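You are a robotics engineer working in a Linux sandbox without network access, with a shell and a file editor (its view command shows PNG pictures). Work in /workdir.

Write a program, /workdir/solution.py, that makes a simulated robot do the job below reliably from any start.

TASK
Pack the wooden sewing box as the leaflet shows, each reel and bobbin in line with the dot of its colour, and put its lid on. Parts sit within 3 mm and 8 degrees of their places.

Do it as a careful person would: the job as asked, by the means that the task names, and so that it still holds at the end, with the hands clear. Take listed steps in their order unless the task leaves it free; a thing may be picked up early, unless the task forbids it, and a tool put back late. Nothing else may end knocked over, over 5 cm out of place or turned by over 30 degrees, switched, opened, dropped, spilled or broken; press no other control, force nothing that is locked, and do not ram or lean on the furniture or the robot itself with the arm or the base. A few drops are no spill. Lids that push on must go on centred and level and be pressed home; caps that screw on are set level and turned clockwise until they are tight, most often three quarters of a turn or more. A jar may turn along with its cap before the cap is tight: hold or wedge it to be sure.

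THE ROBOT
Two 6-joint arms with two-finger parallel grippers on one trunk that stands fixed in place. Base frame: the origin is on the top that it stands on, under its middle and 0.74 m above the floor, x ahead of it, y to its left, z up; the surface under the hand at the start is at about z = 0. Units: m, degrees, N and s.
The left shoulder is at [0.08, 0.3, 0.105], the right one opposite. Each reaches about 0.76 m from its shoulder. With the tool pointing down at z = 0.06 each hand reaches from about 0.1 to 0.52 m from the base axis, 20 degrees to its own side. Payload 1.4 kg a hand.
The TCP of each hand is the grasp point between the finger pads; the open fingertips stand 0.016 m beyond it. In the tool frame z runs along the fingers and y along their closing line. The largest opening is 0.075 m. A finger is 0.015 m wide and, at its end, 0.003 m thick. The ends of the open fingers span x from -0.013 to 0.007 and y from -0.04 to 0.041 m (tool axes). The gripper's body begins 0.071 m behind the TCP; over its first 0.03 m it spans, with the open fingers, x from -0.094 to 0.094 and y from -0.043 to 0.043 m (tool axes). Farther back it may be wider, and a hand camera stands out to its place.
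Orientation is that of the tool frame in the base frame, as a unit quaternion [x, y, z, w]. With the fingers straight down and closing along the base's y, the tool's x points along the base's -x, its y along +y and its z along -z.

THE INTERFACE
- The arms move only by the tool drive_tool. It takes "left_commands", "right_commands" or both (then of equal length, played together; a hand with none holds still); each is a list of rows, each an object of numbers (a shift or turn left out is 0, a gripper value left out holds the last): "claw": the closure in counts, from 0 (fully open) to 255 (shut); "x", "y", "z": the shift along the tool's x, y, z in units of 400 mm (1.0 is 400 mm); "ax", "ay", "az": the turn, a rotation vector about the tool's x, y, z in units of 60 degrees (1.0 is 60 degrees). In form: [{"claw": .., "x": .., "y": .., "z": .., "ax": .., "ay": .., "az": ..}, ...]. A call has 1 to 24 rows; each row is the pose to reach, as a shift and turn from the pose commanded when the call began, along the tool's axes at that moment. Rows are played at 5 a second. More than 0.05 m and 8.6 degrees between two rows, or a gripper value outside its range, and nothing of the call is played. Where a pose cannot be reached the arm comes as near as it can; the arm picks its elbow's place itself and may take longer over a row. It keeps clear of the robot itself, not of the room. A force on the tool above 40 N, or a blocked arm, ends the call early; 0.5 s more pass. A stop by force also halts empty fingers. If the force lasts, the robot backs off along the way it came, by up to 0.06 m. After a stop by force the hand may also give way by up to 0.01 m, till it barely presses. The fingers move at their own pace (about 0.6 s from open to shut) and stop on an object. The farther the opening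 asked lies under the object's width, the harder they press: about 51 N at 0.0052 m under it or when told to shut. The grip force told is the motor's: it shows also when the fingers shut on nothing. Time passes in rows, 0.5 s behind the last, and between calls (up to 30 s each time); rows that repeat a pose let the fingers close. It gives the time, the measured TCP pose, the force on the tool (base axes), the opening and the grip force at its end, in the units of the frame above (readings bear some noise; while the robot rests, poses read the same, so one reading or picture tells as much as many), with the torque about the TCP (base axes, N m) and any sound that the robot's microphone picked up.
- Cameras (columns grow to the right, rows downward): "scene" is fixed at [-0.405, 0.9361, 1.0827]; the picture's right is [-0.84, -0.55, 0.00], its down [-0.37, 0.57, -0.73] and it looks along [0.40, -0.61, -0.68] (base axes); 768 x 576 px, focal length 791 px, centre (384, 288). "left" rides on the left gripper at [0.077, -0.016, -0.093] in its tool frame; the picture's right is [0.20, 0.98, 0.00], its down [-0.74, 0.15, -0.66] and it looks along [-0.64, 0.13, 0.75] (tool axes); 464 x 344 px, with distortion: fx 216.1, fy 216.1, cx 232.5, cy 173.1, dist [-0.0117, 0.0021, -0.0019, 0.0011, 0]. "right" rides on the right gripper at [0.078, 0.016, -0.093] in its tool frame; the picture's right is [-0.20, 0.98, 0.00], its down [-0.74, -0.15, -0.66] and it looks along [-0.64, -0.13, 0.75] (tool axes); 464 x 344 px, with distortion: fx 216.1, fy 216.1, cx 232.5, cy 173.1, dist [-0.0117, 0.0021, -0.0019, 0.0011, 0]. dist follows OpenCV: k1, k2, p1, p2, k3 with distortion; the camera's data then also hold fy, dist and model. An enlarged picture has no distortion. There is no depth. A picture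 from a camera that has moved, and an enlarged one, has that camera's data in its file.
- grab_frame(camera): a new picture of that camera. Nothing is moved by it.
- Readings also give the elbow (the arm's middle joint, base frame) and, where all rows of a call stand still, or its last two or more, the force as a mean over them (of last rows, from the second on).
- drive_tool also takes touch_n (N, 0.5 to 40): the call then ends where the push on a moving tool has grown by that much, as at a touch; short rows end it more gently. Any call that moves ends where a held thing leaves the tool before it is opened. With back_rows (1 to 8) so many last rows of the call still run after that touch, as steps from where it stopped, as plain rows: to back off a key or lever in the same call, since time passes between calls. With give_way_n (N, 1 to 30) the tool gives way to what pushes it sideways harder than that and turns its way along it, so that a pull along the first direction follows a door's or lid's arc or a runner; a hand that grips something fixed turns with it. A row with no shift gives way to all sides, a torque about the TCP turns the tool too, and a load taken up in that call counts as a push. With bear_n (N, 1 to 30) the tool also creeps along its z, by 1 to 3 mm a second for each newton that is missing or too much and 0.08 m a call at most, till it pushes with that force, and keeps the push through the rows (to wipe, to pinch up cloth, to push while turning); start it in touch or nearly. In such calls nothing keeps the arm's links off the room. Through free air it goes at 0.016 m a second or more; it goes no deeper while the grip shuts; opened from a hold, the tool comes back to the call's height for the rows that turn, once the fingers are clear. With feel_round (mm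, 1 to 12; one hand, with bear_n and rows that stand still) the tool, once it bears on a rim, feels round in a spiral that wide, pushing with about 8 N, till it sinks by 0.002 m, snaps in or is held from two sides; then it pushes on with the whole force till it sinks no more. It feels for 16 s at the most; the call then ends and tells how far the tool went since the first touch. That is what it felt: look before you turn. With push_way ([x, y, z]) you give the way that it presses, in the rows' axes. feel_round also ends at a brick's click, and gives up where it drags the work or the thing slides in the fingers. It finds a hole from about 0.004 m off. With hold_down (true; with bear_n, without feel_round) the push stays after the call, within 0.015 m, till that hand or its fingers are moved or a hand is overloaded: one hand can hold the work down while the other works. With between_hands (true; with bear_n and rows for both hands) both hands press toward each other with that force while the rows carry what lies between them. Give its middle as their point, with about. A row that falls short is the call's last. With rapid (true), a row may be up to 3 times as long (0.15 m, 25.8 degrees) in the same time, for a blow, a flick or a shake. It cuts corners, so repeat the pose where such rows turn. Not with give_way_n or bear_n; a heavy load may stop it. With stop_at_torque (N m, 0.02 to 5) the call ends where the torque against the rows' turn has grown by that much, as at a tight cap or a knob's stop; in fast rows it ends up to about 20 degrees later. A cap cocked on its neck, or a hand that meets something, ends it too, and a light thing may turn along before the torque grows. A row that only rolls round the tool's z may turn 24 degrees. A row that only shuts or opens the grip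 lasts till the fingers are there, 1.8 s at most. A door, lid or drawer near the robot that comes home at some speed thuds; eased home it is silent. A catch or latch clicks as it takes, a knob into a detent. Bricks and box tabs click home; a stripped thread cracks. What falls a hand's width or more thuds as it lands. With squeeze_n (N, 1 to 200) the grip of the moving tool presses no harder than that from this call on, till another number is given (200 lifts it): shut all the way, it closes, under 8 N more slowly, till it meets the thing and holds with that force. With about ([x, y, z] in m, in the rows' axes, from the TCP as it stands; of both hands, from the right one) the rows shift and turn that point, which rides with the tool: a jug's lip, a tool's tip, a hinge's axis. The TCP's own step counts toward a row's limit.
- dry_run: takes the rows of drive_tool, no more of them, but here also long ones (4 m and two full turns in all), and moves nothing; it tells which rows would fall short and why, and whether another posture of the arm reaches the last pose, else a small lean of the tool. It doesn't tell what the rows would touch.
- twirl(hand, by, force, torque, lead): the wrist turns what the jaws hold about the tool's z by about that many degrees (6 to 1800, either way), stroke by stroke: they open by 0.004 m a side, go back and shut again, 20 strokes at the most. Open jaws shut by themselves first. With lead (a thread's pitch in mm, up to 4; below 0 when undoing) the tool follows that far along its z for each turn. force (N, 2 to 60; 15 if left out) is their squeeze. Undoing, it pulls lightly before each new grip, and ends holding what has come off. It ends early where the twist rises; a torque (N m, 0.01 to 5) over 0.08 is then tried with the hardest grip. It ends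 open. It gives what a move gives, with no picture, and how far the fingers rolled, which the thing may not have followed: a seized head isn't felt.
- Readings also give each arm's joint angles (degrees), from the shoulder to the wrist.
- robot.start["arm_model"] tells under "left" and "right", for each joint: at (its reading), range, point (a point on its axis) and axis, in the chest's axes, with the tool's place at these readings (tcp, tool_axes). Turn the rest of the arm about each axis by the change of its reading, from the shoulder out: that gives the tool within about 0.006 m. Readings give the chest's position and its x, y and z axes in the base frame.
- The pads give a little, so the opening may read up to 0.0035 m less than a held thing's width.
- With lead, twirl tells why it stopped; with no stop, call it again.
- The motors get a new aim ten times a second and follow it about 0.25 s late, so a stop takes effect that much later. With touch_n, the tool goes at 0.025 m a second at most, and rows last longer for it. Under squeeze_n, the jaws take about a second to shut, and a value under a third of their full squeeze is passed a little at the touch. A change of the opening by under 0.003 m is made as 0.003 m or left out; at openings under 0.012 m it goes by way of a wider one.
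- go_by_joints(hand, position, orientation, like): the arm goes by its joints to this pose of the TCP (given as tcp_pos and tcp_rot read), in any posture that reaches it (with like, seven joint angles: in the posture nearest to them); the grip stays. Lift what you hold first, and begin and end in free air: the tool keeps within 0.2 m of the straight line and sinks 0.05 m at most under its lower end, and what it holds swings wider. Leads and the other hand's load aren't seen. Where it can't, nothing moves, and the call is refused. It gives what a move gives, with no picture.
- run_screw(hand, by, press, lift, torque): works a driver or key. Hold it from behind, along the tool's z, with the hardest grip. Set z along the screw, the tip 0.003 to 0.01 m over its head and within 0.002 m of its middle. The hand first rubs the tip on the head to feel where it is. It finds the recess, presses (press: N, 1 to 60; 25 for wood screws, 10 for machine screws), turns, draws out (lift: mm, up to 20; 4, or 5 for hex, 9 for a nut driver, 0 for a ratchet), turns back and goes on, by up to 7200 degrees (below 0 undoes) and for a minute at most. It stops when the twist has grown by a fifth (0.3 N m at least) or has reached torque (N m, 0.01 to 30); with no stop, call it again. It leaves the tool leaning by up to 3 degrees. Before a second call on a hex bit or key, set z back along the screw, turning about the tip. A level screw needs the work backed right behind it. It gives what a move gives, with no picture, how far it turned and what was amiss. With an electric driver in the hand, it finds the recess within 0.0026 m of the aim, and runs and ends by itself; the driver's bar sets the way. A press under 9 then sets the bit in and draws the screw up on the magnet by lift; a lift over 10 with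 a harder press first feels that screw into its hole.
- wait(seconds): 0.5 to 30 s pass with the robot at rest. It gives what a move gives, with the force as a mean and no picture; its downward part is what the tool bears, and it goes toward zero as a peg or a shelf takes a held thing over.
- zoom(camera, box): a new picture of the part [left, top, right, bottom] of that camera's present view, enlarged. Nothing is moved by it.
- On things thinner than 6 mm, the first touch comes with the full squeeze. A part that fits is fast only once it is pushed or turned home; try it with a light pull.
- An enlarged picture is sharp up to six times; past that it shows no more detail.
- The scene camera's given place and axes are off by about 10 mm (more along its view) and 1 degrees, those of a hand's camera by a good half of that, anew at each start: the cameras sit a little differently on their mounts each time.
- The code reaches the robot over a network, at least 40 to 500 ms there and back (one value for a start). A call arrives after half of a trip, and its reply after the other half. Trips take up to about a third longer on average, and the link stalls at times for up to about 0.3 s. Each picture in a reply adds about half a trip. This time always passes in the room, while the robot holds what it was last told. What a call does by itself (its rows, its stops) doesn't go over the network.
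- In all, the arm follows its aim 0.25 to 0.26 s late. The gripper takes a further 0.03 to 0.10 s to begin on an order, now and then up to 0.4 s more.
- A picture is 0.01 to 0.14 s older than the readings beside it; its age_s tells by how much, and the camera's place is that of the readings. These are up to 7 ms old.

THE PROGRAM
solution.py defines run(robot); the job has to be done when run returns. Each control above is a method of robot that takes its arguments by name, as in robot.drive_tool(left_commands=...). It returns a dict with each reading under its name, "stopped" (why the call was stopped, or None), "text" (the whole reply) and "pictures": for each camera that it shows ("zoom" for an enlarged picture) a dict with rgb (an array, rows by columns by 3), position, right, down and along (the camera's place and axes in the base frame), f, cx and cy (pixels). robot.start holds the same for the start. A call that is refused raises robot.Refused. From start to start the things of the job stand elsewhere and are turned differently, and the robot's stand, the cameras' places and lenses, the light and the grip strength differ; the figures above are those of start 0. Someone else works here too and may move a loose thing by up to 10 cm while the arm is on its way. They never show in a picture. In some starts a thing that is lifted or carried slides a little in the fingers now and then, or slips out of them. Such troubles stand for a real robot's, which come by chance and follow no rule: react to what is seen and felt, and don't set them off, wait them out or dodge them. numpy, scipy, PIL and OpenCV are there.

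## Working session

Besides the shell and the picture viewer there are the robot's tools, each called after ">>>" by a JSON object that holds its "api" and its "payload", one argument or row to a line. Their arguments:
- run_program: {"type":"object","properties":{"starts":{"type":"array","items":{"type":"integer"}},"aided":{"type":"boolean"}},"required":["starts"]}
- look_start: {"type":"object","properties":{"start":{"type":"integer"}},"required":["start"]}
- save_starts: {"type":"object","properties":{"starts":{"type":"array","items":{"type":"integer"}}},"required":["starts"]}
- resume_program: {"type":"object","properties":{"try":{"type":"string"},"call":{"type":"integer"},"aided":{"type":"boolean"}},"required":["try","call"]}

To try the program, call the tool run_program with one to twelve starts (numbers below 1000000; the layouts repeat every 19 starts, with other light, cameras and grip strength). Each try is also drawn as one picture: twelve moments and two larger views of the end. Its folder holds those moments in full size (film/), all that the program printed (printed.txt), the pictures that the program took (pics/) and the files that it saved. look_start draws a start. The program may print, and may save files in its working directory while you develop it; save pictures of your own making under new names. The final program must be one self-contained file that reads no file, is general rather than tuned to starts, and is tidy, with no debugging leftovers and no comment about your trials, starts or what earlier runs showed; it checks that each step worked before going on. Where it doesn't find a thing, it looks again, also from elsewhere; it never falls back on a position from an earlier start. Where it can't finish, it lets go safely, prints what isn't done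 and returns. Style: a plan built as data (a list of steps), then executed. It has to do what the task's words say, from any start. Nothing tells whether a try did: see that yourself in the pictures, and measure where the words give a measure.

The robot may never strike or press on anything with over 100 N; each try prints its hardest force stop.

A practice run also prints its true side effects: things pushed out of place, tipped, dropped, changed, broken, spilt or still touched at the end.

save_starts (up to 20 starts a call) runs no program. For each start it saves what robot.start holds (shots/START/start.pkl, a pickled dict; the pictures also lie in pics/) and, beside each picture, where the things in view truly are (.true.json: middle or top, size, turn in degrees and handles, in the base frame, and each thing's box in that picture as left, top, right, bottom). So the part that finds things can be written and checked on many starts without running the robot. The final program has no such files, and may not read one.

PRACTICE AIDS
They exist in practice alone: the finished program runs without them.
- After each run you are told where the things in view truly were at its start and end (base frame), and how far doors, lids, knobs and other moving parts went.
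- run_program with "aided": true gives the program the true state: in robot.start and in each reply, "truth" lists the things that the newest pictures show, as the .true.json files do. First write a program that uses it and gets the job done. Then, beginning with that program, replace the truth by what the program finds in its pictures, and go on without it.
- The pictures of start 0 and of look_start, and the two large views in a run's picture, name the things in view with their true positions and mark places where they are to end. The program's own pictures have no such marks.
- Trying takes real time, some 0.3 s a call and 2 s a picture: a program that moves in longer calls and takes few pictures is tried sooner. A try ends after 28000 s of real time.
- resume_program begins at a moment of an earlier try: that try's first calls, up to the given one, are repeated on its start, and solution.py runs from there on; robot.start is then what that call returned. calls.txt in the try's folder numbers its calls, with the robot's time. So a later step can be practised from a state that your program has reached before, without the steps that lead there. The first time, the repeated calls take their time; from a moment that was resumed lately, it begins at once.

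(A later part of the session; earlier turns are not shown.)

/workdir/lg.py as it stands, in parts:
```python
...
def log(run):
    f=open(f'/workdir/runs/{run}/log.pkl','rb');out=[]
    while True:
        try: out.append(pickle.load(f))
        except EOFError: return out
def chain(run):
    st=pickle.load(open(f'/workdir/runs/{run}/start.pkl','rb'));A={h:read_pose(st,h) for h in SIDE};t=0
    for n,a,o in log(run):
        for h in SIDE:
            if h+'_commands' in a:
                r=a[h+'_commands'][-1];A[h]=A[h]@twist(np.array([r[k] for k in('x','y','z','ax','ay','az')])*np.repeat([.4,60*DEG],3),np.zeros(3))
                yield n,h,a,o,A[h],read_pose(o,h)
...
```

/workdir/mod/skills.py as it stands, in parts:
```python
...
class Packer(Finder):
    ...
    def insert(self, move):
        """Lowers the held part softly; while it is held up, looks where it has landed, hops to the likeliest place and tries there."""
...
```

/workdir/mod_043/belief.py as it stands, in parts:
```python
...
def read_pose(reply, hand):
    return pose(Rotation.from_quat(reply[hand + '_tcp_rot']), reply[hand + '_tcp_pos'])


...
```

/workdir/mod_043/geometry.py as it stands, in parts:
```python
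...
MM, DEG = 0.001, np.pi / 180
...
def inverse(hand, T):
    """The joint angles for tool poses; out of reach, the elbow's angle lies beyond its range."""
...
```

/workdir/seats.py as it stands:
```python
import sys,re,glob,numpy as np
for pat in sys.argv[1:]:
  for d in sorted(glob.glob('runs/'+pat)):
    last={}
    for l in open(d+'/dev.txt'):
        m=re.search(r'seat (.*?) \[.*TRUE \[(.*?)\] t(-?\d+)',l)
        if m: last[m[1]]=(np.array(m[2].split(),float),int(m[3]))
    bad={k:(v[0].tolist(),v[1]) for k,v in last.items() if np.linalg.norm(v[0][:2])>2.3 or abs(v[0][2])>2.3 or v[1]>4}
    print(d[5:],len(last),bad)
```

>>> {"api": "run_program", "payload": {
  "starts": [3011,3024,3025,3026,3027,3028,3029,3030,3031,3049,3033,3034],
  "aided": true
}}

```text
start 3011: the program ran to its end; ended at 1354 s after 777 calls; force stops 0; side effects: none; picture: runs/043_start3011/film.png
truly, at the start (base frame, m): wooden sewing box middle [0.341, 0.245, 0.034], turned -10.0 degrees; cotton reel middle [0.494, -0.202, 0.022], turned 165.0 degrees; plastic bobbin middle [0.246, -0.07, 0.012], turned -171.0 degrees; cotton reel middle [0.37, -0.182, 0.028], turned 153.0 degrees; cotton reel middle [0.411, 0.028, 0.028], turned -3.0 degrees; plastic bobbin middle [0.131, -0.112, 0.006], turned 128.0 degrees; cotton reel middle [0.422, -0.07, 0.028], turned -85.0 degrees; plastic bobbin middle [0.249, -0.199, 0.006], turned 145.0 degrees; cotton reel middle [0.435, -0.158, 0.028], turned -90.0 degrees; plastic bobbin middle [0.315, -0.158, 0.012], turned -90.0 degrees; pink tape measure middle [0.263, 0.058, 0.015], turned 103.0 degrees; green pincushion middle [0.315, -0.096, 0.026], turned -90.0 degrees; purple needle tube middle [0.375, -0.034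, 0.032], turned -90.0 degrees; blue marking chalk middle [0.375, 0.028, 0.026], turned -90.0 degrees; wooden divider middle [0.487, -0.065, 0.031], turned 0.0 degrees; sewing box lid middle [0.308, 0.56, 0.024], turned 86.0 degrees
truly, at the end (base frame, m): wooden sewing box middle [0.342, 0.243, 0.034], turned -9.0 degrees; sewing box lid middle [0.342, 0.243, 0.08], turned -9.0 degrees; parts board middle [0.328, 0.52, 0.005], turned -93.0 degrees; parts board middle [0.363, -0.064, 0.01], turned -90.0 degrees
The sewing box is packed and its lid is on.

start 3024: the program ran to its end; ended at 1111 s after 765 calls; force stops 0; side effects: none; picture: runs/043_start3024/film.png
truly, at the start (base frame, m): wooden sewing box middle [0.392, 0.233, 0.034], turned -89.0 degrees; cotton reel middle [0.522, -0.092, 0.022], turned 2.0 degrees; plastic bobbin middle [0.3, -0.195, 0.006], turned 71.0 degrees; cotton reel middle [0.349, -0.156, 0.028], turned -169.0 degrees; plastic bobbin middle [0.323, 0.024, 0.012], turned 91.0 degrees; cotton reel middle [0.435, 0.028, 0.028], turned -90.0 degrees; plastic bobbin middle [0.081, -0.132, 0.006], turned -105.0 degrees; cotton reel middle [0.435, -0.034, 0.028], turned -90.0 degrees; plastic bobbin middle [0.187, 0.032, 0.006], turned -115.0 degrees; cotton reel middle [0.39, -0.094, 0.028], turned 174.0 degrees; plastic bobbin middle [0.338, -0.044, 0.012], turned -122.0 degrees; pink tape measure middle [0.124, -0.021, 0.009], turned -153.0 degrees; green pincushion middle [0.315, -0.096, 0.026], turned -90.0 degrees; brass thimble middle [0.418, 0.066, 0.011], turned -17.0 degrees; purple needle tube middle [0.451, -0.096, 0.032], turned 14.0 degrees; blue marking chalk middle [0.375, 0.028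, 0.026], turned -90.0 degrees
truly, at the end (base frame, m): wooden sewing box middle [0.393, 0.233, 0.034], turned -89.0 degrees; sewing box lid middle [0.394, 0.232, 0.08], turned -89.0 degrees; parts board middle [0.318, 0.557, 0.005], turned -95.0 degrees; parts board middle [0.37, -0.064, 0.01], turned -90.0 degrees
The sewing box is packed and its lid is on.

start 3025: the program ran to its end; ended at 1545 s after 924 calls; force stops 0; side effects: none; picture: runs/043_start3025/film.png
truly, at the start (base frame, m): wooden sewing box middle [0.303, 0.236, 0.034], turned 157.0 degrees; cotton reel middle [0.435, -0.096, 0.028], turned -90.0 degrees; plastic bobbin middle [0.257, -0.014, 0.012], turned -123.0 degrees; cotton reel middle [0.374, -0.184, 0.028], turned -135.0 degrees; plastic bobbin middle [0.315, -0.034, 0.012], turned -90.0 degrees; cotton reel middle [0.385, -0.064, 0.028], turned 148.0 degrees; plastic bobbin middle [0.13, 0.016, 0.006], turned -82.0 degrees; cotton reel middle [0.309, -0.174, 0.028], turned 120.0 degrees; plastic bobbin middle [0.138, -0.035, 0.006], turned 156.0 degrees; cotton reel middle [0.435, -0.158, 0.028], turned -90.0 degrees; plastic bobbin middle [0.313, 0.02, 0.012], turned -22.0 degrees; pink tape measure middle [0.056, -0.091, 0.009], turned -8.0 degrees; green pincushion middle [0.315, -0.096, 0.026], turned -90.0 degrees; brass thimble middle [0.508, -0.209, 0.008], turned -1.0 degrees; purple needle tube middle [0.389, -0.129, 0.032], turned 165.0 degrees; blue marking chalk middle [0.375, 0.028, 0.026], turned -90.0 degrees
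truly, at the end (base frame, m): wooden sewing box middle [0.303, 0.241, 0.034], turned 152.0 degrees; sewing box lid middle [0.302, 0.241, 0.08], turned 152.0 degrees; parts board middle [0.34, 0.54, 0.005], turned -92.0 degrees; parts board middle [0.366, -0.064, 0.01], turned -90.0 degrees
put the tape measure in its ring: the left arm was stopped: stopped in row 2 (left hand): the held thing left the tool; the commanded pose is now the measured one
put the tape measure in its ring: the right arm was stopped: stopped in row 3 (right hand): the arm was blocked (forearm on something outside); the commanded pose is now the measured one
The sewing box is packed and its lid is on.

start 3026: the program ran to its end; ended at 1096 s after 758 calls; force stops 0; side effects: none; picture: runs/043_start3026/film.png
truly, at the start (base frame, m): wooden sewing box middle [0.32, 0.138, 0.034], turned -90.0 degrees; cotton reel middle [0.436, -0.179, 0.028], turned -93.0 degrees; plastic bobbin middle [0.211, -0.222, 0.006], turned -73.0 degrees; cotton reel middle [0.375, -0.258, 0.028], turned -90.0 degrees; plastic bobbin middle [0.339, -0.123, 0.012], turned -90.0 degrees; cotton reel middle [0.44, -0.007, 0.015], turned -3.0 degrees; plastic bobbin middle [0.096, -0.171, 0.006], turned -87.0 degrees; cotton reel middle [0.373, -0.206, 0.028], turned -90.0 degrees; plastic bobbin middle [0.3, -0.098, 0.012], turned 85.0 degrees; cotton reel middle [0.435, -0.258, 0.028], turned -90.0 degrees; plastic bobbin middle [0.319, -0.293, 0.009], turned -74.0 degrees; pink tape measure middle [0.09, -0.044, 0.009], turned 8.0 degrees; green pincushion middle [0.315, -0.196, 0.026], turned -90.0 degrees; brass thimble middle [0.348, -0.074, 0.017], turned 174.0 degrees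; purple needle tube middle [0.435, -0.219, 0.032], turned -31.0 degrees; blue marking chalk middle [0.375, -0.072, 0.026], turned -90.0 degrees
truly, at the end (base frame, m): wooden sewing box middle [0.319, 0.138, 0.034], turned -90.0 degrees; sewing box lid middle [0.319, 0.137, 0.08], turned -90.0 degrees; parts board middle [0.334, 0.445, 0.005], turned -78.0 degrees; parts board middle [0.365, -0.165, 0.01], turned -90.0 degrees; yellow t-shirt middle [0.362, 0.741, 0.032], its own corners (two of the hem, then the upper outer ends) [[0.441, 0.745, 0.001], [0.369, 0.737, 0.001], [0.313, 0.839, 0.001], [0.417, 0.664, 0.001]], the middle of its top edge [0.278, 0.764, 0.005], 20% lying open
put the bobbins on their pins: the right arm was stopped: stopped in row 16 (right hand): the arm was blocked (arm near the robot's body); the commanded pose is now the measured one
The sewing box is packed and its lid is on.

start 3027: the program ran to its end; ended at 1485 s after 804 calls; force stops 0; side effects: none; picture: runs/043_start3027/film.png
truly, at the start (base frame, m): wooden sewing box middle [0.372, 0.144, 0.034], turned -92.0 degrees; cotton reel middle [0.388, -0.281, 0.028], turned 161.0 degrees; plastic bobbin middle [0.21, -0.223, 0.006], turned -96.0 degrees; cotton reel middle [0.446, -0.133, 0.028], turned -21.0 degrees; plastic bobbin middle [0.414, -0.185, 0.012], turned 174.0 degrees; cotton reel middle [0.423, -0.054, 0.028], turned 127.0 degrees; plastic bobbin middle [0.14, -0.226, 0.006], turned 128.0 degrees; cotton reel middle [0.324, -0.303, 0.025], turned -8.0 degrees; plastic bobbin middle [0.258, -0.094, 0.012], turned -130.0 degrees; cotton reel middle [0.479, -0.318, 0.015], turned 179.0 degrees; plastic bobbin middle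 [0.315, -0.258, 0.012], turned -90.0 degrees; pink tape measure middle [0.146, -0.041, 0.009], turned -12.0 degrees; green pincushion middle [0.355, -0.201, 0.026], turned -62.0 degrees; brass thimble middle [0.329, -0.055, 0.017], turned 92.0 degrees; purple needle tube middle [0.347, -0.132, 0.032], turned -172.0 degrees; blue marking chalk middle [0.375, -0.072, 0.026], turned -90.0 degrees
truly, at the end (base frame, m): wooden sewing box middle [0.367, 0.144, 0.034], turned -92.0 degrees; sewing box lid middle [0.368, 0.143, 0.08], turned -92.0 degrees; parts board middle [0.323, 0.455, 0.005], turned -102.0 degrees; parts board middle [0.365, -0.165, 0.01], turned -90.0 degrees; yellow t-shirt middle [0.362, 0.741, 0.032], its own corners (two of the hem, then the upper outer ends) [[0.441, 0.745, 0.001], [0.369, 0.737, 0.001], [0.313, 0.839, 0.001], [0.417, 0.664, 0.001]], the middle of its top edge [0.278, 0.764, 0.005], 20% lying open
The sewing box is packed and its lid is on.

start 3028: the program ran to its end; ended at 1202 s after 740 calls; force stops 0; side effects: none; picture: runs/043_start3028/film.png
truly, at the start (base frame, m): wooden sewing box middle [0.294, 0.098, 0.034], turned 157.0 degrees; cotton reel middle [0.435, -0.246, 0.028], turned -90.0 degrees; plastic bobbin middle [0.293, -0.198, 0.012], turned -120.0 degrees; cotton reel middle [0.379, -0.329, 0.028], turned -54.0 degrees; plastic bobbin middle [0.506, -0.348, 0.006], turned -4.0 degrees; cotton reel middle [0.435, -0.122, 0.028], turned -90.0 degrees; plastic bobbin middle [0.26, -0.148, 0.012], turned 58.0 degrees; cotton reel middle [0.381, -0.223, 0.028], turned 119.0 degrees; plastic bobbin middle [0.08, -0.159, 0.006], turned -80.0 degrees; cotton reel middle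 [0.435, -0.308, 0.028], turned -90.0 degrees; plastic bobbin middle [0.38, -0.268, 0.012], turned 3.0 degrees; pink tape measure middle [0.169, -0.111, 0.009], turned 161.0 degrees; green pincushion middle [0.313, -0.278, 0.026], turned -52.0 degrees; brass thimble middle [0.329, -0.098, 0.017], turned -93.0 degrees; purple needle tube middle [0.389, -0.168, 0.032], turned 147.0 degrees; blue marking chalk middle [0.375, -0.122, 0.026], turned -90.0 degrees
truly, at the end (base frame, m): wooden sewing box middle [0.294, 0.101, 0.034], turned 158.0 degrees; sewing box lid middle [0.294, 0.101, 0.08], turned -22.0 degrees; parts board middle [0.332, 0.413, 0.005], turned -99.0 degrees; parts board middle [0.364, -0.215, 0.01], turned -90.0 degrees; yellow t-shirt middle [0.362, 0.691, 0.032], its own corners (two of the hem, then the upper outer ends) [[0.441, 0.695, 0.001], [0.369, 0.687, 0.001], [0.313, 0.789, 0.001], [0.417, 0.614, 0.001]], the middle of its top edge [0.278, 0.714, 0.005], 20% lying open
The sewing box is packed and its lid is on.

start 3029: the program ran to its end; ended at 1196 s after 784 calls; force stops 0; side effects: none; picture: runs/043_start3029/film.png
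truly, at the start (base frame, m): wooden sewing box middle [0.339, 0.235, 0.034], turned -93.0 degrees; cotton reel middle [0.435, -0.096, 0.028], turned -90.0 degrees; plastic bobbin middle [0.064, -0.085, 0.006], turned 148.0 degrees; cotton reel middle [0.374, -0.183, 0.028], turned -179.0 degrees; plastic bobbin middle [0.426, -0.138, 0.012], turned -73.0 degrees; cotton reel middle [0.435, 0.028, 0.028], turned -90.0 degrees; plastic bobbin middle [0.165, -0.074, 0.006], turned 116.0 degrees; cotton reel middle [0.435, -0.034, 0.028], turned -90.0 degrees; plastic bobbin middle [0.199, 0.05, 0.006], turned -155.0 degrees; cotton reel middle [0.474, -0.22, 0.015], turned 178.0 degrees; plastic bobbin middle [0.315, -0.158, 0.012], turned -90.0 degrees; pink tape measure middle [0.127, 0.008, 0.009], turned -153.0 degrees; green pincushion middle [0.315, -0.096, 0.026], turned -90.0 degrees; brass thimble middle [0.494, 0.081, 0.008], turned 1.0 degrees; purple needle tube middle [0.375, -0.034, 0.032], turned -90.0 degrees; blue marking chalk middle [0.375, 0.028, 0.026], turned -90.0 degrees
truly, at the end (base frame, m): wooden sewing box middle [0.249, 0.225, 0.034], turned -94.0 degrees; sewing box lid middle [0.249, 0.225, 0.08], turned 86.0 degrees; parts board middle [0.345, 0.529, 0.005], turned -83.0 degrees; parts board middle [0.366, -0.063, 0.01], turned -90.0 degrees
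put the reels on their pegs: the box is not seen where it was
The sewing box is packed and its lid is on.

start 3030: the program ran to its end; ended at 1195 s after 801 calls; force stops 0; side effects: none; picture: runs/043_start3030/film.png
truly, at the start (base frame, m): wooden sewing box middle [0.341, 0.245, 0.034], turned -10.0 degrees; cotton reel middle [0.494, -0.202, 0.022], turned 165.0 degrees; plastic bobbin middle [0.246, -0.07, 0.012], turned -171.0 degrees; cotton reel middle [0.37, -0.182, 0.028], turned 153.0 degrees; plastic bobbin middle [0.52, -0.069, 0.006], turned -68.0 degrees; cotton reel middle [0.411, 0.028, 0.028], turned -3.0 degrees; plastic bobbin middle [0.131, -0.112, 0.006], turned 128.0 degrees; cotton reel middle [0.422, -0.07, 0.028], turned -85.0 degrees; plastic bobbin middle [0.249, -0.199, 0.006], turned 145.0 degrees; cotton reel middle [0.435, -0.158, 0.028], turned -90.0 degrees; plastic bobbin middle [0.315, -0.158, 0.012], turned -90.0 degrees; pink tape measure middle [0.263, 0.058, 0.015], turned 103.0 degrees; green pincushion middle [0.315, -0.096, 0.026], turned -90.0 degrees; brass thimble middle [0.517, -0.018, 0.011], turned -42.0 degrees; purple needle tube middle [0.375, -0.034, 0.032], turned -90.0 degrees; blue marking chalk middle [0.375, 0.028, 0.026], turned -90.0 degrees
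truly, at the end (base frame, m): wooden sewing box middle [0.342, 0.241, 0.034], turned -9.0 degrees; sewing box lid middle [0.342, 0.241, 0.08], turned -9.0 degrees; parts board middle [0.328, 0.52, 0.005], turned -93.0 degrees; parts board middle [0.365, -0.065, 0.01], turned -90.0 degrees
put the bobbins on their pins: the black bobbin is not seen where it was
The sewing box is packed and its lid is on.

start 3031: the program ran to its end; ended at 1422 s after 925 calls; force stops 0; side effects: none; picture: runs/043_start3031/film.png
truly, at the start (base frame, m): wooden sewing box middle [0.311, 0.233, 0.034], turned -174.0 degrees; cotton reel middle [0.435, -0.096, 0.028], turned -90.0 degrees; plastic bobbin middle [0.092, -0.167, 0.006], turned -73.0 degrees; cotton reel middle [0.38, -0.199, 0.025], turned 71.0 degrees; plastic bobbin middle [0.513, -0.192, 0.006], turned -67.0 degrees; cotton reel middle [0.435, 0.028, 0.028], turned -90.0 degrees; plastic bobbin middle [0.121, 0.012, 0.006], turned 14.0 degrees; cotton reel middle [0.401, -0.031, 0.028], turned 11.0 degrees; plastic bobbin middle [0.118, -0.121, 0.006], turned -111.0 degrees; cotton reel middle [0.439, -0.146, 0.028], turned 5.0 degrees; plastic bobbin middle [0.431, -0.19, 0.01], turned -19.0 degrees; pink tape measure middle [0.29, 0.025, 0.015], turned -90.0 degrees; green pincushion middle [0.301, -0.095, 0.026], turned -17.0 degrees; brass thimble middle [0.52, -0.105, 0.011], turned -23.0 degrees; purple needle tube middle [0.353, -0.044, 0.032], turned 176.0 degrees; blue marking chalk middle [0.375, 0.028, 0.026], turned -90.0 degrees
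truly, at the end (base frame, m): wooden sewing box middle [0.311, 0.239, 0.034], turned -173.0 degrees; sewing box lid middle [0.31, 0.239, 0.08], turned 7.0 degrees; parts board middle [0.311, 0.567, 0.005], turned -96.0 degrees; parts board middle [0.365, -0.065, 0.01], turned -90.0 degrees
slide the divider in: the right hand does not come free
The sewing box is packed and its lid is on.

start 3049: the program ran to its end; ended at 1311 s after 791 calls; force stops 0; side effects: none; picture: runs/043_start3049/film.png
truly, at the start (base frame, m): wooden sewing box middle [0.341, 0.245, 0.034], turned -10.0 degrees; cotton reel middle [0.494, -0.202, 0.022], turned 165.0 degrees; plastic bobbin middle [0.246, -0.07, 0.012], turned -171.0 degrees; cotton reel middle [0.37, -0.182, 0.028], turned 153.0 degrees; cotton reel middle [0.411, 0.028, 0.028], turned -3.0 degrees; plastic bobbin middle [0.131, -0.112, 0.006], turned 128.0 degrees; cotton reel middle [0.422, -0.07, 0.028], turned -85.0 degrees; plastic bobbin middle [0.249, -0.199, 0.006], turned 145.0 degrees; cotton reel middle [0.435, -0.158, 0.028], turned -90.0 degrees; plastic bobbin middle [0.315, -0.158, 0.012], turned -90.0 degrees; pink tape measure middle [0.263, 0.058, 0.015], turned 103.0 degrees; green pincushion middle [0.315, -0.096, 0.026], turned -90.0 degrees; purple needle tube middle [0.375, -0.034, 0.032], turned -90.0 degrees; blue marking chalk middle [0.375, 0.028, 0.026], turned -90.0 degrees; wooden divider middle [0.487, -0.065, 0.031], turned 0.0 degrees; sewing box lid middle [0.308, 0.56, 0.024], turned 86.0 degrees
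truly, at the end (base frame, m): wooden sewing box middle [0.342, 0.242, 0.034], turned -9.0 degrees; sewing box lid middle [0.342, 0.241, 0.08], turned -9.0 degrees; parts board middle [0.328, 0.52, 0.005], turned -93.0 degrees; parts board middle [0.363, -0.064, 0.01], turned -90.0 degrees
The sewing box is packed and its lid is on.

start 3033: the program ran to its end; ended at 1047 s after 687 calls; force stops 0; side effects: none; picture: runs/043_start3033/film.png
truly, at the start (base frame, m): wooden sewing box middle [0.332, 0.1, 0.034], turned -176.0 degrees; cotton reel middle [0.435, -0.196, 0.028], turned -90.0 degrees; plastic bobbin middle [0.264, -0.093, 0.012], turned 89.0 degrees; cotton reel middle [0.375, -0.258, 0.028], turned -90.0 degrees; plastic bobbin middle [0.328, -0.038, 0.009], turned -42.0 degrees; cotton reel middle [0.435, -0.072, 0.028], turned -90.0 degrees; plastic bobbin middle [0.287, -0.264, 0.012], turned 164.0 degrees; cotton reel middle [0.439, -0.147, 0.028], turned 54.0 degrees; plastic bobbin middle [0.214, -0.062, 0.006], turned -1.0 degrees; cotton reel middle [0.435, -0.258, 0.028], turned -90.0 degrees; plastic bobbin middle [0.514, -0.298, 0.006], turned -179.0 degrees; pink tape measure middle [0.075, -0.114, 0.009], turned -21.0 degrees; green pincushion middle [0.315, -0.196, 0.026], turned -90.0 degrees; brass thimble middle [0.363, -0.165, 0.017], turned -21.0 degrees; purple needle tube middle [0.52, -0.24, 0.026], turned -94.0 degrees; blue marking chalk middle [0.375, -0.072, 0.026], turned -90.0 degrees
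truly, at the end (base frame, m): wooden sewing box middle [0.334, 0.1, 0.034], turned -177.0 degrees; sewing box lid middle [0.333, 0.099, 0.08], turned 3.0 degrees; parts board middle [0.312, 0.435, 0.005], turned -66.0 degrees; parts board middle [0.365, -0.165, 0.01], turned -90.0 degrees
The sewing box is packed and its lid is on.

start 3034: the program ran to its end; ended at 1277 s after 840 calls; force stops 0; side effects: none; picture: runs/043_start3034/film.png
truly, at the start (base frame, m): wooden sewing box middle [0.31, 0.132, 0.034], turned -90.0 degrees; cotton reel middle [0.385, -0.196, 0.028], turned -90.0 degrees; cotton reel middle [0.325, -0.258, 0.028], turned -90.0 degrees; plastic bobbin middle [0.303, -0.145, 0.012], turned -149.0 degrees; plastic bobbin middle [0.118, -0.094, 0.006], turned -106.0 degrees; cotton reel middle [0.352, -0.138, 0.028], turned -100.0 degrees; plastic bobbin middle [0.14, -0.047, 0.006], turned -159.0 degrees; cotton reel middle [0.373, -0.325, 0.015], turned 1.0 degrees; pink tape measure middle [0.24, -0.075, 0.015], turned -90.0 degrees; green pincushion middle [0.265, -0.196, 0.026], turned -90.0 degrees; brass thimble middle [0.438, -0.298, 0.011], turned 132.0 degrees; purple needle tube middle [0.278, -0.249, 0.032], turned 9.0 degrees; blue marking chalk middle [0.325, -0.072, 0.026], turned -90.0 degrees; wooden divider middle [0.437, -0.165, 0.031], turned 0.0 degrees; sewing box lid middle [0.267, 0.452, 0.024], turned -92.0 degrees; parts board middle [0.315, -0.165, 0.01], turned -90.0 degrees
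truly, at the end (base frame, m): wooden sewing box middle [0.307, 0.132, 0.034], turned -90.0 degrees; sewing box lid middle [0.307, 0.131, 0.08], turned 90.0 degrees; parts board middle [0.305, 0.44, 0.005], turned -87.0 degrees; parts board middle [0.314, -0.165, 0.01], turned -90.0 degrees; yellow t-shirt middle [0.312, 0.741, 0.032], its own corners (two of the hem, then the upper outer ends) [[0.391, 0.745, 0.001], [0.319, 0.737, 0.001], [0.263, 0.839, 0.001], [0.367, 0.664, 0.001]], the middle of its top edge [0.228, 0.764, 0.005], 20% lying open; folded blue t-shirt middle [0.055, 0.86, 0.031], turned -89.0 degrees
The sewing box is packed and its lid is on.
```

```bash
cd /workdir && export OMP_NUM_THREADS=1 && python seats.py '043*'; grep -n TROUBLE runs/043_start30{25,26,31}/dev.txt | cut -c1-200; grep -c TIPPED runs/043*/dev.txt | grep -v ':0'; grep -B14 -A8 "TROUBLE.*forearm" runs/043_start3025/dev.txt | cut -c1-250;  grep -B8 -A3 "TROUBLE.*robot's body" runs/043_start3026/dev.txt | cut -c1-250
```

```text
043_start3011 16 {}
043_start3024 15 {'white reel': ([3.1, -0.8, -0.6], 0), 'black bobbin': ([2.6, 2.2, 0.1], 1), 'red bobbin': ([1.2, 2.1, 0.1], 0), 'white bobbin': ([3.0, 2.2, 0.1], 0), 'tape measure': ([2.3, 0.1, -0.6], 0), 'chalk': ([-2.8, 1.3, -0.3], 0), 'pincushion': ([-2.7, -0.0, -0.7], 0)}
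043_start3025 15 {}
043_start3026 15 {'red reel': ([0.2, -0.3, -0.6], 180)}
043_start3027 15 {'yellow reel': ([0.3, 0.5, -0.6], 180)}
043_start3028 15 {}
043_start3029 15 {}
043_start3030 15 {}
043_start3031 15 {}
043_start3033 15 {}
043_start3034 16 {'yellow reel': ([0.4, 0.5, -0.6], 180)}
043_start3049 15 {}
runs/043_start3025/dev.txt:244:TROUBLE the left arm was stopped: stopped in row 2 (left hand): the held thing left the tool; the commanded pose is now the measured one 511
runs/043_start3025/dev.txt:256:TROUBLE the right arm was stopped: stopped in row 3 (right hand): the arm was blocked (forearm on something outside); the commanded pose is now the measured one 542
runs/043_start3026/dev.txt:175:TROUBLE the right arm was stopped: stopped in row 16 (right hand): the arm was blocked (arm near the robot's body); the commanded pose is now the measured one 357
runs/043_start3031/dev.txt:377:TROUBLE the right hand does not come free 777
runs/043_start3033/dev.txt:1
  down [ 0.1 -0.9  0.9] [-0.1 -0.4 -0.   0.1 -0.1 -0.2]
  grip 45.1 48.0 [ 0.5 -0.6  3.3]
TROUBLE the left arm was stopped: stopped in row 2 (left hand): the held thing left the tool; the commanded pose is now the measured one 511
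  landmark 0.86
tape measure 515 923 1537
  hunt tape measure [ 59.9 -92.5   9.4] 0.84
  closer 0.97/0.93 seen 1.00
  found tape measure [ 59.9 -92.7   9. ] [-0. -0.  1.]
    0.97/0.70 0.97/0.69 seen 1.00 study [-1.2 -0.9  1.3] tilt 0.5 TRUE [ 0.2  1.7 -1.3] t0
  take left cost 0.8 room 15.5 above 1.3
  down [0.3 1.2 0.1] [-0.1  0.1  0.1  0.   0.   0. ]
  grip 45.1 48.0 [0.6 0.6 1.5]
    0.90/0.89 0.90/0.89 seen 0.99 load [-0.5 -0.  -1. ] [ 0.3 -0.3  0. ] TRUE [ 0.6  1.1 -2.7] t0
  put cost 1.2 room 14.2 True [338.1 231.8   8.6]
TROUBLE the right arm was stopped: stopped in row 3 (right hand): the arm was blocked (forearm on something outside); the commanded pose is now the measured one 542
  landmark 0.87
tape measure 544 976 1582
  put cost 1.2 room 13.3 True [338.1 231.8   8.6]
    box 0.87    0.89/0.89 0.89/0.89 seen 0.99 load [ 0.1 -0.  -0. ] [ 0. -0.  0.] TRUE [ 0.2 -0.1 -0.2] t0
    box 0.89    0.82/0.97 0.82/0.98 seen 0.94 load [ 0.1 -0.  -0. ] [ 0.1 -0.1  0. ] TRUE [-0.7 -0.2 -0.1] t1
  hover [0. 0. 0.] [-0.3  0.5 -0.1] 2.3
  in 0.7 lag -0.9 [-0.2 -0.5 -0.1] -0.2 [ 0.1 -0.8 -0.2]
  in -0.5 lag 0.3 [-0.4 -0.7 -0.1] -0.2 [-0.8 -0.9 -0.1]
  after 0.6
    0.55/0.71 0.54/0.72 seen 1.00 seat yellow bobbin [-0.4 -0.4  0.4] tilt 0.4 TRUE [-0.9 -0.1  0.1] t0
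red bobbin 348 540 784
  DRY left hand would fall short: row 17, 18, 19, 20, 21 (row 17: the arm would meet the robot's body; short by 0.007 m and 1.0 degrees; another posture of the arm reaches the last pose) [ 75.2 -35.6 125.   69.7   0.    0.4] [-72.8  43.6  74.7  56.3 
  DRY left hand would fall short: row 17, 18, 19, 20, 21 (row 17: the arm would meet the robot's body; short by 0.008 m and 1.0 degrees; another posture of the arm reaches the last pose) [ 75.2 -35.6 125.   69.7   0.    0.4] [-72.8  43.6  74.7  56.3 
  DRY left hand would fall short: row 17, 18, 19, 20, 21 (row 17: the arm would meet the robot's body; short by 0.008 m and 1.0 degrees; another posture of the arm reaches the last pose) [ 75.2 -35.6 125.   69.7   0.    0.4] [-72.8  43.6  74.7  56.3 
  DRY left hand would fall short: row 20, 21, 22 (row 20: the arm would meet the robot's body; short by 0.025 m and 3.0 degrees; another posture of the arm reaches the last pose) [ 75.2 -35.6 125.   69.7   0.    0.4] [-72.8  43.6  74.7  56.3 -24.7 -9
  no way
TROUBLE the right arm was stopped: stopped in row 16 (right hand): the arm was blocked (arm near the robot's body); the commanded pose is now the measured one 357
  landmark 0.90
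red bobbin 358 556 798
  DRY right hand would fall short: row 19, 20, 21, 22 (row 19: the arm would meet the robot's body; short by 0.007 m and 3.0 degrees; no clear posture reaches the last pose from here) [ 69.3  -8.7 129.6  69.9  -2.8 -14.5] [ 81.    1.8 133.5  63.6  -2
```

```bash
cd /workdir && export OMP_NUM_THREADS=1 && cat lg.py | head -30; cat > t3.py <<'E'
import sys;sys.path.insert(0,'/workdir/mod')
from job import *
import lg
run,a0,a1=sys.argv[1],int(sys.argv[2]),int(sys.argv[3])
for k,h,a,o,A,M in lg.chain(run):
    if a0<=k<=a1:
        print(k,h,len(a.get(h+'_commands',[])),'aim',inverse(h,A)/DEG,'L',inverse('left',read_pose(o,'left'))/DEG,'R',inverse('right',read_pose(o,'right'))/DEG,np.array(o['left_contact_force']),np.array(o['right_contact_force']),(o['stopped'] or '')[:50])
E
python t3.py 043_start3025 512 546; echo; python t3.py 043_start3026 346 372
```

```text
import sys,pickle;sys.path.insert(0,'/workdir/mod')
from belief import *
np.set_printoptions(precision=1,suppress=True,linewidth=200)
def log(run):
    f=open(f'/workdir/runs/{run}/log.pkl','rb');out=[]
    while True:
        try: out.append(pickle.load(f))
        except EOFError: return out
def chain(run):
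    st=pickle.load(open(f'/workdir/runs/{run}/start.pkl','rb'));A={h:read_pose(st,h) for h in SIDE};t=0
    for n,a,o in log(run):
        for h in SIDE:
            if h+'_commands' in a:
                r=a[h+'_commands'][-1];A[h]=A[h]@twist(np.array([r[k] for k in('x','y','z','ax','ay','az')])*np.repeat([.4,60*DEG],3),np.zeros(3))
                yield n,h,a,o,A[h],read_pose(o,h)
if __name__=='__main__':
    for n,h,a,o,A,M in chain(sys.argv[1]):
        d=untwist(M@inv(A),A[:3,3])
        print(n,h[0],len(a[h+'_commands']),f"{o['time']:.1f}",M[:3,3]/MM,'q',np.array(o[h+'_joint angles']).round(),'d',d[:3]/MM,d[3:]/DEG)
512 left 1 aim [-93.1  37.5  69.9  71.1   0.6  19.4] L [-92.9  38.2  69.7  71.    0.7  19.6] R [  2.7 -60.2 120.1  79.7  -1.2   2. ] [ 0.8 -0.8 -0.4] [-0.1 -1.1 -0.6] 
513 left 1 aim [-93.1  37.5  69.9  71.1   0.6  19.4] L [-92.8  38.2  69.8  70.9   0.7  19.6] R [  2.4 -60.2 120.1  79.7  -1.    1.8] [-1.   0.7  0.4] [-0.3  0.9  0.6] 
514 left 2 aim [-93.1  37.4  69.5  71.6   0.6  19.4] L [-92.9  38.2  69.7  71.1   0.8  19.6] R [  2.4 -60.2 120.1  79.7  -1.    1.8] [ 0.5 -0.1 -0.5] [ 0.5  1.  -0.4] 
517 left 19 aim [-34.4  -0.9  80.3  80.7  -0.8   0.1] L [-35.1  -0.3  80.5  79.9   0.1  -0.1] R [  2.6 -60.2 120.1  79.7  -1.1   1.8] [ 0.7 -1.   0.6] [-0.1 -0.2  0.3] 
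520 left 17 aim [ 75.9 -34.7 125.   69.7  -0.6   0.5] L [ 74.6 -35.3 125.5  69.5  -0.3  -0.6] R [  2.6 -60.2 120.1  79.7  -1.1   1.8] [ 1.1 -0.7 -2. ] [ 0.5 -0.2  0.2] 
522 right 16 aim [10.1 -1.1 87.7 67.   0.6 -2.4] L [ 74.8 -35.3 125.5  69.5  -0.2  -0.6] R [10.2 -0.9 87.3 66.8  1.  -2.1] [-0.6  0.5  0. ] [1.1 0.1 1.4] 
523 right 16 aim [ 91.7  -7.3 108.7  81.1   3.6 -27.1] L [ 74.8 -35.3 125.5  69.5  -0.2  -0.6] R [ 92.1  -6.9 108.1  80.8   3.6 -26.7] [ 0.3 -0.8 -0.2] [ 0.6 -0.6 -0.7] 
527 right 17 aim [ 6.5 -0.1 86.4 65.8 -0.  -1.8] L [ 74.8 -35.3 125.5  69.5  -0.2  -0.6] R [ 7.1 -0.1 86.9 65.8  0.1 -1.7] [0.1 0.2 0.3] [0.3 0.8 1.2] 
528 right 16 aim [ -0.1 -60.4 120.3  80.4  -0.3   0.2] L [ 74.8 -35.3 125.5  69.5  -0.2  -0.6] R [  9.3 -60.3 120.4  80.5  -6.    7.3] [0.4 0.2 0.5] [-0.2 -1.4  0.4] 
530 left 14 aim [-10.2   2.3  97.4  70.4  -0.2  10.6] L [-10.6   2.5  97.1  70.3  -0.1  10.1] R [ 10.  -60.4 120.5  80.5  -6.3   7.7] [-2.4  1.5 -1.9] [0.  0.6 0.3] 
531 left 14 aim [-92.5  37.9  70.8  70.4   0.5  20.3] L [-92.3  39.   69.3  70.8   0.5  20.3] R [ 10.3 -60.4 120.5  80.5  -6.4   8. ] [-0.2  3.4 -0.9] [ 0.1 -0.5  0.5] 
532 left 7 aim [-92.2  37.1  71.5  69.6   0.5  20.3] L [-92.   38.4  70.5  70.    0.2  20.3] R [ 10.  -60.4 120.5  80.5  -6.3   7.7] [ 0.2 -0.4  0.2] [ 1.  -0.9  0.1] 
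535 left 7 aim [-92.5  37.3  71.5  69.2   0.8  20.1] L [-92.4  38.1  70.9  69.4   0.5  20.1] R [ 10.  -60.4 120.5  80.5  -6.3   7.7] [-0.9  0.2 -0.7] [-0.1 -0.2 -0.4] 
536 left 3 aim [-92.5  38.8  73.8  66.5   0.8  20.1] L [-92.5  38.4  74.1  66.1   0.9  20.1] R [ 10.  -60.4 120.5  80.5  -6.3   7.7] [-0.2 -0.2 -0.4] [ 0.5 -0.7  1.2] 
537 left 1 aim [-92.5  38.8  73.8  66.5   0.8  20.1] L [-92.4  38.9  73.7  66.5   0.9  20. ] R [ 10.  -60.4 120.5  80.5  -6.3   7.7] [-0.5 -2.7  0.5] [-0.2 -0.3  1.5] 
538 left 2 aim [-92.5  37.5  71.9  69.2   1.2  20. ] L [-92.5  38.7  72.   68.9   1.   20.2] R [ 10.  -60.4 120.5  80.5  -6.3   7.7] [ 0.4  0.4 -1.2] [-0.5 -0.4  1.1] 
539 left 2 aim [-92.5  37.3  70.6  70.8   1.2  20. ] L [-92.5  38.5  70.7  70.3   1.2  20.1] R [ 10.  -60.4 120.5  80.5  -6.3   7.7] [-0.4 -1.6 -0.7] [-0.6  0.2  0.6] 
542 right 16 aim [ 1.3  0.4 84.7 64.6  0.3  0.9] L [-92.5  38.6  70.7  70.3   0.9  20.2] R [ 13.4 -58.8 119.4  79.9  -8.   10.7] [-0.6 -1.5 -0.2] [-0.1 -1.5 -2.3] stopped in row 3 (right hand): the arm was blocked
543 left 1 aim [-92.5  37.3  70.6  70.8   1.2  20. ] L [-92.5  38.6  70.7  70.4   1.   20.2] R [ 12.4 -58.9 119.5  79.9  -7.4  10.2] [-0.6 -0.2  1.1] [ 0.2 -0.5 -0.7] 
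546 right 16 aim [  1.   57.8 -57.3  88.    0.7   0.2] L [-92.5  38.6  70.7  70.4   1.   20.2] R [ 0.7  0.8 84.4 65.1  0.2  0.7] [-0.5  0.1  0.2] [ 0.2  0.6 -0.3] 

346 right 1 aim [ 60.2  34.8  68.7  65.4  14.7 -43.1] L [ 75.2 -35.6 125.   69.7   0.    0.4] R [ 60.   35.4  68.6  65.5  14.7 -43.3] [-0.9  0.   0.4] [-0.3 -1.1  0. ] 
350 right 13 aim [ 48.4 -12.1  91.7  68.6  -0.3 -35. ] L [ 75.2 -35.6 125.   69.7   0.    0.4] R [ 48.7 -12.   91.6  68.3  -0.4 -35. ] [0.4 0.5 0.6] [-1.7 -0.7 -1.9] 
351 right 12 aim [ -0.1 -60.7 120.   80.7  -0.3   0.1] L [ 75.2 -35.6 125.   69.7   0.    0.4] R [ -1.3 -60.6 120.   80.3   0.3  -0.6] [-0.1  0.6  0.7] [ 0.1 -0.5 -2.3] 
357 right 17 aim [ 81.1  -0.1 131.4  67.8  -3.1 -16.9] L [ 75.2 -35.7 125.1  69.7  -0.1   0.4] R [ 69.3  -8.7 129.6  69.9  -2.8 -14.5] [-0.9  0.  -0.4] [ 0.1 -0.4  0.1] stopped in row 16 (right hand): the arm was blocke
364 right 14 aim [ 68.4   9.3 133.1  65.4   6.1  16. ] L [ 75.2 -35.7 125.1  69.7  -0.1   0.4] R [ 56.   -0.2 131.7  67.7   8.1  16.8] [ 0.   0.3 -0.4] [0.3 0.3 0.6] 
365 right 7 aim [ 68.6   9.3 133.1  65.4   6.1  15.9] L [ 75.2 -35.7 125.1  69.7  -0.1   0.4] R [ 56.2  -0.3 131.7  67.7   8.   16.8] [0.2 0.4 0.4] [-0.5 -0.3  1.7] 
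368 right 7 aim [ 68.7  10.3 133.5  64.8   5.9  15.8] L [ 75.2 -35.7 125.1  69.7  -0.1   0.4] R [ 56.4   0.9 132.3  67.1   7.8  16.8] [-0.3 -0.1 -0.1] [ 1.  -0.6 -1.1] 
369 right 3 aim [ 68.6  11.7 135.   61.6   5.8  15.8] L [ 75.2 -35.7 125.1  69.7  -0.1   0.4] R [ 56.5   2.  133.8  64.    7.8  17. ] [0.1 0.2 0.3] [ 0.4 -0.2 -0.2] 
370 right 1 aim [ 68.6  11.7 135.   61.6   5.8  15.8] L [ 75.2 -35.7 125.1  69.7  -0.1   0.4] R [ 56.6   2.1 133.8  64.1   7.9  17. ] [ 0.2 -0.3 -0.6] [ 1.1 -0.5  0.1] 
371 right 2 aim [ 69.    9.5 133.   65.3   6.   16. ] L [ 75.2 -35.7 125.1  69.7  -0.1   0.4] R [ 56.6   0.3 132.1  67.    7.9  16.9] [ 0.5 -0.6  0.2] [ 0.2  0.2 -2.3] 
372 right 2 aim [ 69.    8.8 132.2  66.7   6.1  16. ] L [ 75.2 -35.7 125.1  69.7  -0.1   0.4] R [ 56.7  -0.2 131.4  68.2   8.   17. ] [ 0.2 -0.4  0.1] [ 2.2  0.1 -0.8] 
```

```bash
cd /workdir && export OMP_NUM_THREADS=1 && sed -n '/^SIDE/,$p' mod/geometry.py; grep -n "BALLS =\|POLE =\|FOOT =\|^POSTS\|^STAND" -A3 mod/*.py | cut -c1-220; cat > t2.py <<'E'
import sys,glob;sys.path.insert(0,'/workdir/mod')
from job import *
import lg
for r in sorted(glob.glob('runs/043*')):
    L=lg.log(r[5:]);E=np.array([o['right_elbow'] for n,a,o in L]);Q=np.array([o['right_joint angles'] for n,a,o in L]);k=E[:,1].argmin()
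    P=Q[E[:,0]<-0.1]
    print(r[5:],L[k][0],E[k]/MM,Q[k],'parked base range',P[:,0].min(),P[:,0].max())
for n,a,o in lg.log('043_start3025'):
    if 527<=n<=546: print(n,o['right_joint angles'],o['right_elbow'],o['right_tcp_pos'])
E
python t2.py
```

```text
SIDE = {'left': 1, 'right': -1}
SHOULDER = {hand: np.array([0.06, 0.3 * side, 0.105]) for hand, side in SIDE.items()}
LOWEST, HIGHEST = np.array([[-148, -88, 2, -88, -88, -118], [148, 118, 175, 88, 88, 118]]) * DEG
UPPER_ARM, FOREARM, FOREARM_RISE, WRIST = 0.264, 0.245, 0.06, 0.074
FLANGE = shift(0.1663, 0, -0.044) @ turn(Y, 90 * DEG)
LINKS = ((np.eye(4), Z), (shift(0.02), Y), (shift(z=UPPER_ARM) @ turn(Y, -90 * DEG), Y),
         (shift(FOREARM, 0, FOREARM_RISE), Y), (shift(WRIST), Z), (np.eye(4), X))
# Balls that enclose an arm: link, x, y, z, radius (mm). Link 6 is the tool.
BALLS = np.array([(0, 0, 0, -70, 48), (0, 12, 0, -10, 55), *((1, 0, 0, z, 40) for z in range(50, 240, 30)), (1, 0, 0, 264, 62),
                  (2, 10, 0, 45, 64), (2, 55, 0, 55, 58), *((2, x, 0, 60, 38) for x in range(95, 220, 30)), (2, 245, 0, 60, 52),
                  (3, 35, 0, 40, 48), (3, 74, 0, 60, 46), (4, 10, 0, 0, 42), (5, 55, 0, 0, 42), (6, -44, 0, -80, 55),
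                  *((6, x, y, -68, 32) for x in (-72, -38, -4) for y in (-45, 45)), (6, -10, 27, -20, 38), (6, -10, -27, -20, 38),
                  (6, 20, 0, -118, 28), (6, 52, 0, -110, 26), (6, 83, 0, -100, 34)])
POLE = np.array([*((max(-0.365 * (z - 0.1), -0.15), 0, z, 0.024) for z in np.arange(0.16, 0.66, 0.02)), *((-0.113, y, 0.645, 0.044) for y in (-0.028, 0.028))])
FOOT = np.array([(0, 0, z, 0.05) for z in np.arange(0, 0.045, 0.01)])


def link_poses(hand, q):
    poses, T = [], shift(*SHOULDER[hand])
    for i, (offset, axis) in enumerate(LINKS):
        T = T @ offset @ turn(axis, q[..., i])
        poses.append(T)
    return np.stack([*poses, T @ FLANGE], -3)


def forward(hand, q):
    return link_poses(hand, q)[..., -1, :, :]


def arm_balls(hand, q):
    T = link_poses(hand, q)[..., BALLS[:, 0], :3, :]
    centres = (T[..., :3] @ (BALLS[:, 1:4, None] * MM))[..., 0] + T[..., 3]
    return np.concatenate([centres, np.broadcast_to(BALLS[:, 4:] * MM, (*centres.shape[:-1], 1))], -1)


def inverse(hand, T):
    """The joint angles for tool poses; out of reach, the elbow's angle lies beyond its range."""
    T = shift(*-SHOULDER[hand]) @ T @ inv(FLANGE)
    base = np.arctan2(T[..., Y, 3], T[..., X, 3])
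    T = turn(Z, -base) @ T
    pitch = np.arctan2(-T[..., Z, X], T[..., X, X])
    out, up = T[..., X, 3] - 0.02 - WRIST * np.cos(pitch), T[..., Z, 3] + WRIST * np.sin(pitch)
    fore = np.hypot(FOREARM, FOREARM_RISE)
    cosine = (out ** 2 + up ** 2 - UPPER_ARM ** 2 - fore ** 2) / (2 * UPPER_ARM * fore)
    bend = np.arccos(np.clip(cosine, -1, 1))
    shoulder = np.arctan2(out, up) - np.arctan2(fore * np.sin(bend), UPPER_ARM + fore * np.cos(bend))
    elbow = bend + np.arctan2(FOREARM_RISE, FOREARM)
    return np.stack([base, shoulder, np.where(cosine < 1, elbow, -1.0), pitch - shoulder - elbow + np.pi / 2,
                     np.arcsin(np.clip(T[..., Y, X], -1, 1)), np.arctan2(-T[..., Y, Z], T[..., Y, Y])], -1)


def joint_room(q):
    """How far the joints are from their stops, and the elbow from being stretched."""
    return np.minimum(np.minimum(q - LOWEST, HIGHEST - q).min(-1), (q[..., 2] - 28 * DEG) / 2)
mod/geometry.py:94:BALLS = np.array([(0, 0, 0, -70, 48), (0, 12, 0, -10, 55), *((1, 0, 0, z, 40) for z in range(50, 240, 30)), (1, 0, 0, 264, 62),
mod/geometry.py-95-                  (2, 10, 0, 45, 64), (2, 55, 0, 55, 58), *((2, x, 0, 60, 38) for x in range(95, 220, 30)), (2, 245, 0, 60, 52),
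mod/geometry.py-96-                  (3, 35, 0, 40, 48), (3, 74, 0, 60, 46), (4, 10, 0, 0, 42), (5, 55, 0, 0, 42), (6, -44, 0, -80, 55),
mod/geometry.py-97-                  *((6, x, y, -68, 32) for x in (-72, -38, -4) for y in (-45, 45)), (6, -10, 27, -20, 38), (6, -10, -27, -20, 38),
--
mod/geometry.py:99:POLE = np.array([*((max(-0.365 * (z - 0.1), -0.15), 0, z, 0.024) for z in np.arange(0.16, 0.66, 0.02)), *((-0.113, y, 0.645, 0.044) for y in (-0.028, 0.028))])
mod/geometry.py:100:FOOT = np.array([(0, 0, z, 0.05) for z in np.arange(0, 0.045, 0.01)])
mod/geometry.py-101-
mod/geometry.py-102-
mod/geometry.py-103-def link_poses(hand, q):
--
mod/planner.py:115:LINK_BALLS = (BALLS[:, 0] >= 2) & (BALLS[:, 0] <= 5)
mod/planner.py-116-RAISED = -np.array([*((0, shoulder, 0, 0, 0, 0) for shoulder in (0, 5, 11, 19, 30, 45)), (0, 0, 15, 0, 0, 0), (0, 0, 40, 0, 0, 0)]) * DEG
mod/planner.py-117-FOLDED = np.array([(-25, 115, 65, 0), (0, 85, 65, 0)]) * DEG
mod/planner.py-118-
--
mod/shapes.py:189:STAND = Body(Shape([(24.6, 94.8, 200.7 * s, 400 * s, 0, 2, 'plate') for s in (-1, 1)], [(0, 0, 0, 44, 50, 50, 0, 'foot')]), np.eye(4))
mod/shapes.py:190:POSTS = Body(Shape(rounds=[(0, 0, 44, 68, 43, 43, 0, 'grip'), (0, 0, 68, 108, 34, 30, 0, 'grip'), (-10, 0, 108, 175, 26, 26, 0, 'grip'),
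mod/shapes.py-191-                           *((60, 300 * s, 2, 140, 42, 42, 0, 'grip') for s in (-1, 1))]), np.eye(4))
mod/shapes.py-192-
mod/shapes.py-193-# A finger's sections along the tool's z: z, back, front, thickness (mm).
043_start3011 662 [  53.1 -325.9  365.1] [ 75.1 -10.1   0.  100.3  49.9  69.8  75.1] parked base range -4.7 1.1
043_start3024 647 [  37.  -315.9  364.9] [ 35.  -10.4   0.  100.2  50.  109.8 -75.1] parked base range -1.5 2.8
043_start3025 542 [-140.9 -344.8  242.2] [ 12.5 -58.8   0.  119.5  79.9  97.4  10.1] parked base range -4.1 12.6
043_start3026 38 [  -8.  -345.1  349. ] [ 33.3 -22.5   0.  114.1  73.8  90.4   0.3] parked base range -1.6 2.4
043_start3027 42 [  -9.  -346.1  347.9] [ 33.5 -22.8   0.  114.5  73.4  89.8   0. ] parked base range 0.1 5.8
043_start3028 95 [  55.9 -370.   353.1] [ 86.5 -20.1   0.  118.7  83.1  89.6 -25.1] parked base range -3.1 6.3
043_start3029 38 [  45.  -317.   365.9] [ 49.2  -9.2   0.  104.7  69.6  90.2   0.3] parked base range -4.4 1.7
043_start3030 693 [  53.1 -326.1  365.2] [ 75.1 -10.2   0.  100.1  50.   70.1  75. ] parked base range -3.6 2.3
043_start3031 816 [  52.9 -326.1  365.1] [ 75.2 -10.1   0.  100.2  49.7  69.8  60.1] parked base range -4.5 2.9
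043_start3033 40 [  -8.9 -345.9  348.1] [ 33.5 -22.9   0.  114.2  73.7  90.2   0.4] parked base range -4.3 3.4
043_start3034 39 [ -28.1 -377.2  331. ] [ 40.9 -31.2   0.  118.4  77.9  90.2   0. ] parked base range -4.3 3.6
043_start3049 670 [  54.1 -325.   365. ] [ 75.6 -10.    0.   99.6  50.5  70.4  75.3] parked base range -4.7 4.6
527 [7.2, -0.1, 0.0, 86.8, 65.9, 89.9, -1.6] [0.0789, -0.2981, 0.3688] [0.3898, -0.2597, 0.2094]
528 [9.1, -60.4, 0.0, 120.4, 80.4, 95.8, 7.1] [-0.1469, -0.3331, 0.235] [0.1525, -0.2968, 0.1971]
530 [9.8, -60.4, 0.0, 120.6, 80.5, 96.1, 7.6] [-0.1469, -0.3359, 0.235] [0.1522, -0.2962, 0.1962]
531 [10.0, -60.4, 0.0, 120.6, 80.5, 96.2, 7.7] [-0.1469, -0.3359, 0.235] [0.1522, -0.2961, 0.1963]
532 [9.9, -60.4, 0.0, 120.6, 80.5, 96.1, 7.7] [-0.1469, -0.3359, 0.235] [0.1522, -0.2962, 0.1963]
535 [9.9, -60.4, 0.0, 120.6, 80.5, 96.1, 7.7] [-0.1469, -0.3359, 0.235] [0.1522, -0.2962, 0.1963]
536 [9.9, -60.4, 0.0, 120.6, 80.5, 96.1, 7.7] [-0.1469, -0.3359, 0.235] [0.1522, -0.2962, 0.1963]
537 [9.9, -60.4, 0.0, 120.6, 80.5, 96.2, 7.7] [-0.1459, -0.336, 0.2349] [0.1522, -0.2962, 0.1962]
538 [9.9, -60.4, 0.0, 120.6, 80.5, 96.2, 7.7] [-0.1468, -0.3361, 0.235] [0.1522, -0.2962, 0.1963]
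539 [9.9, -60.4, 0.0, 120.6, 80.5, 96.2, 7.7] [-0.1468, -0.3361, 0.235] [0.1522, -0.2962, 0.1963]
542 [12.5, -58.8, 0.0, 119.5, 79.9, 97.4, 10.1] [-0.1409, -0.3448, 0.2422] [0.158, -0.2922, 0.2015]
543 [12.6, -58.9, 0.0, 119.5, 79.8, 97.6, 10.3] [-0.1409, -0.3448, 0.2422] [0.158, -0.2923, 0.2015]
546 [0.7, 0.7, 0.0, 84.5, 65.0, 89.8, 0.7] [0.0829, -0.3, 0.3691] [0.4036, -0.2948, 0.2186]
```

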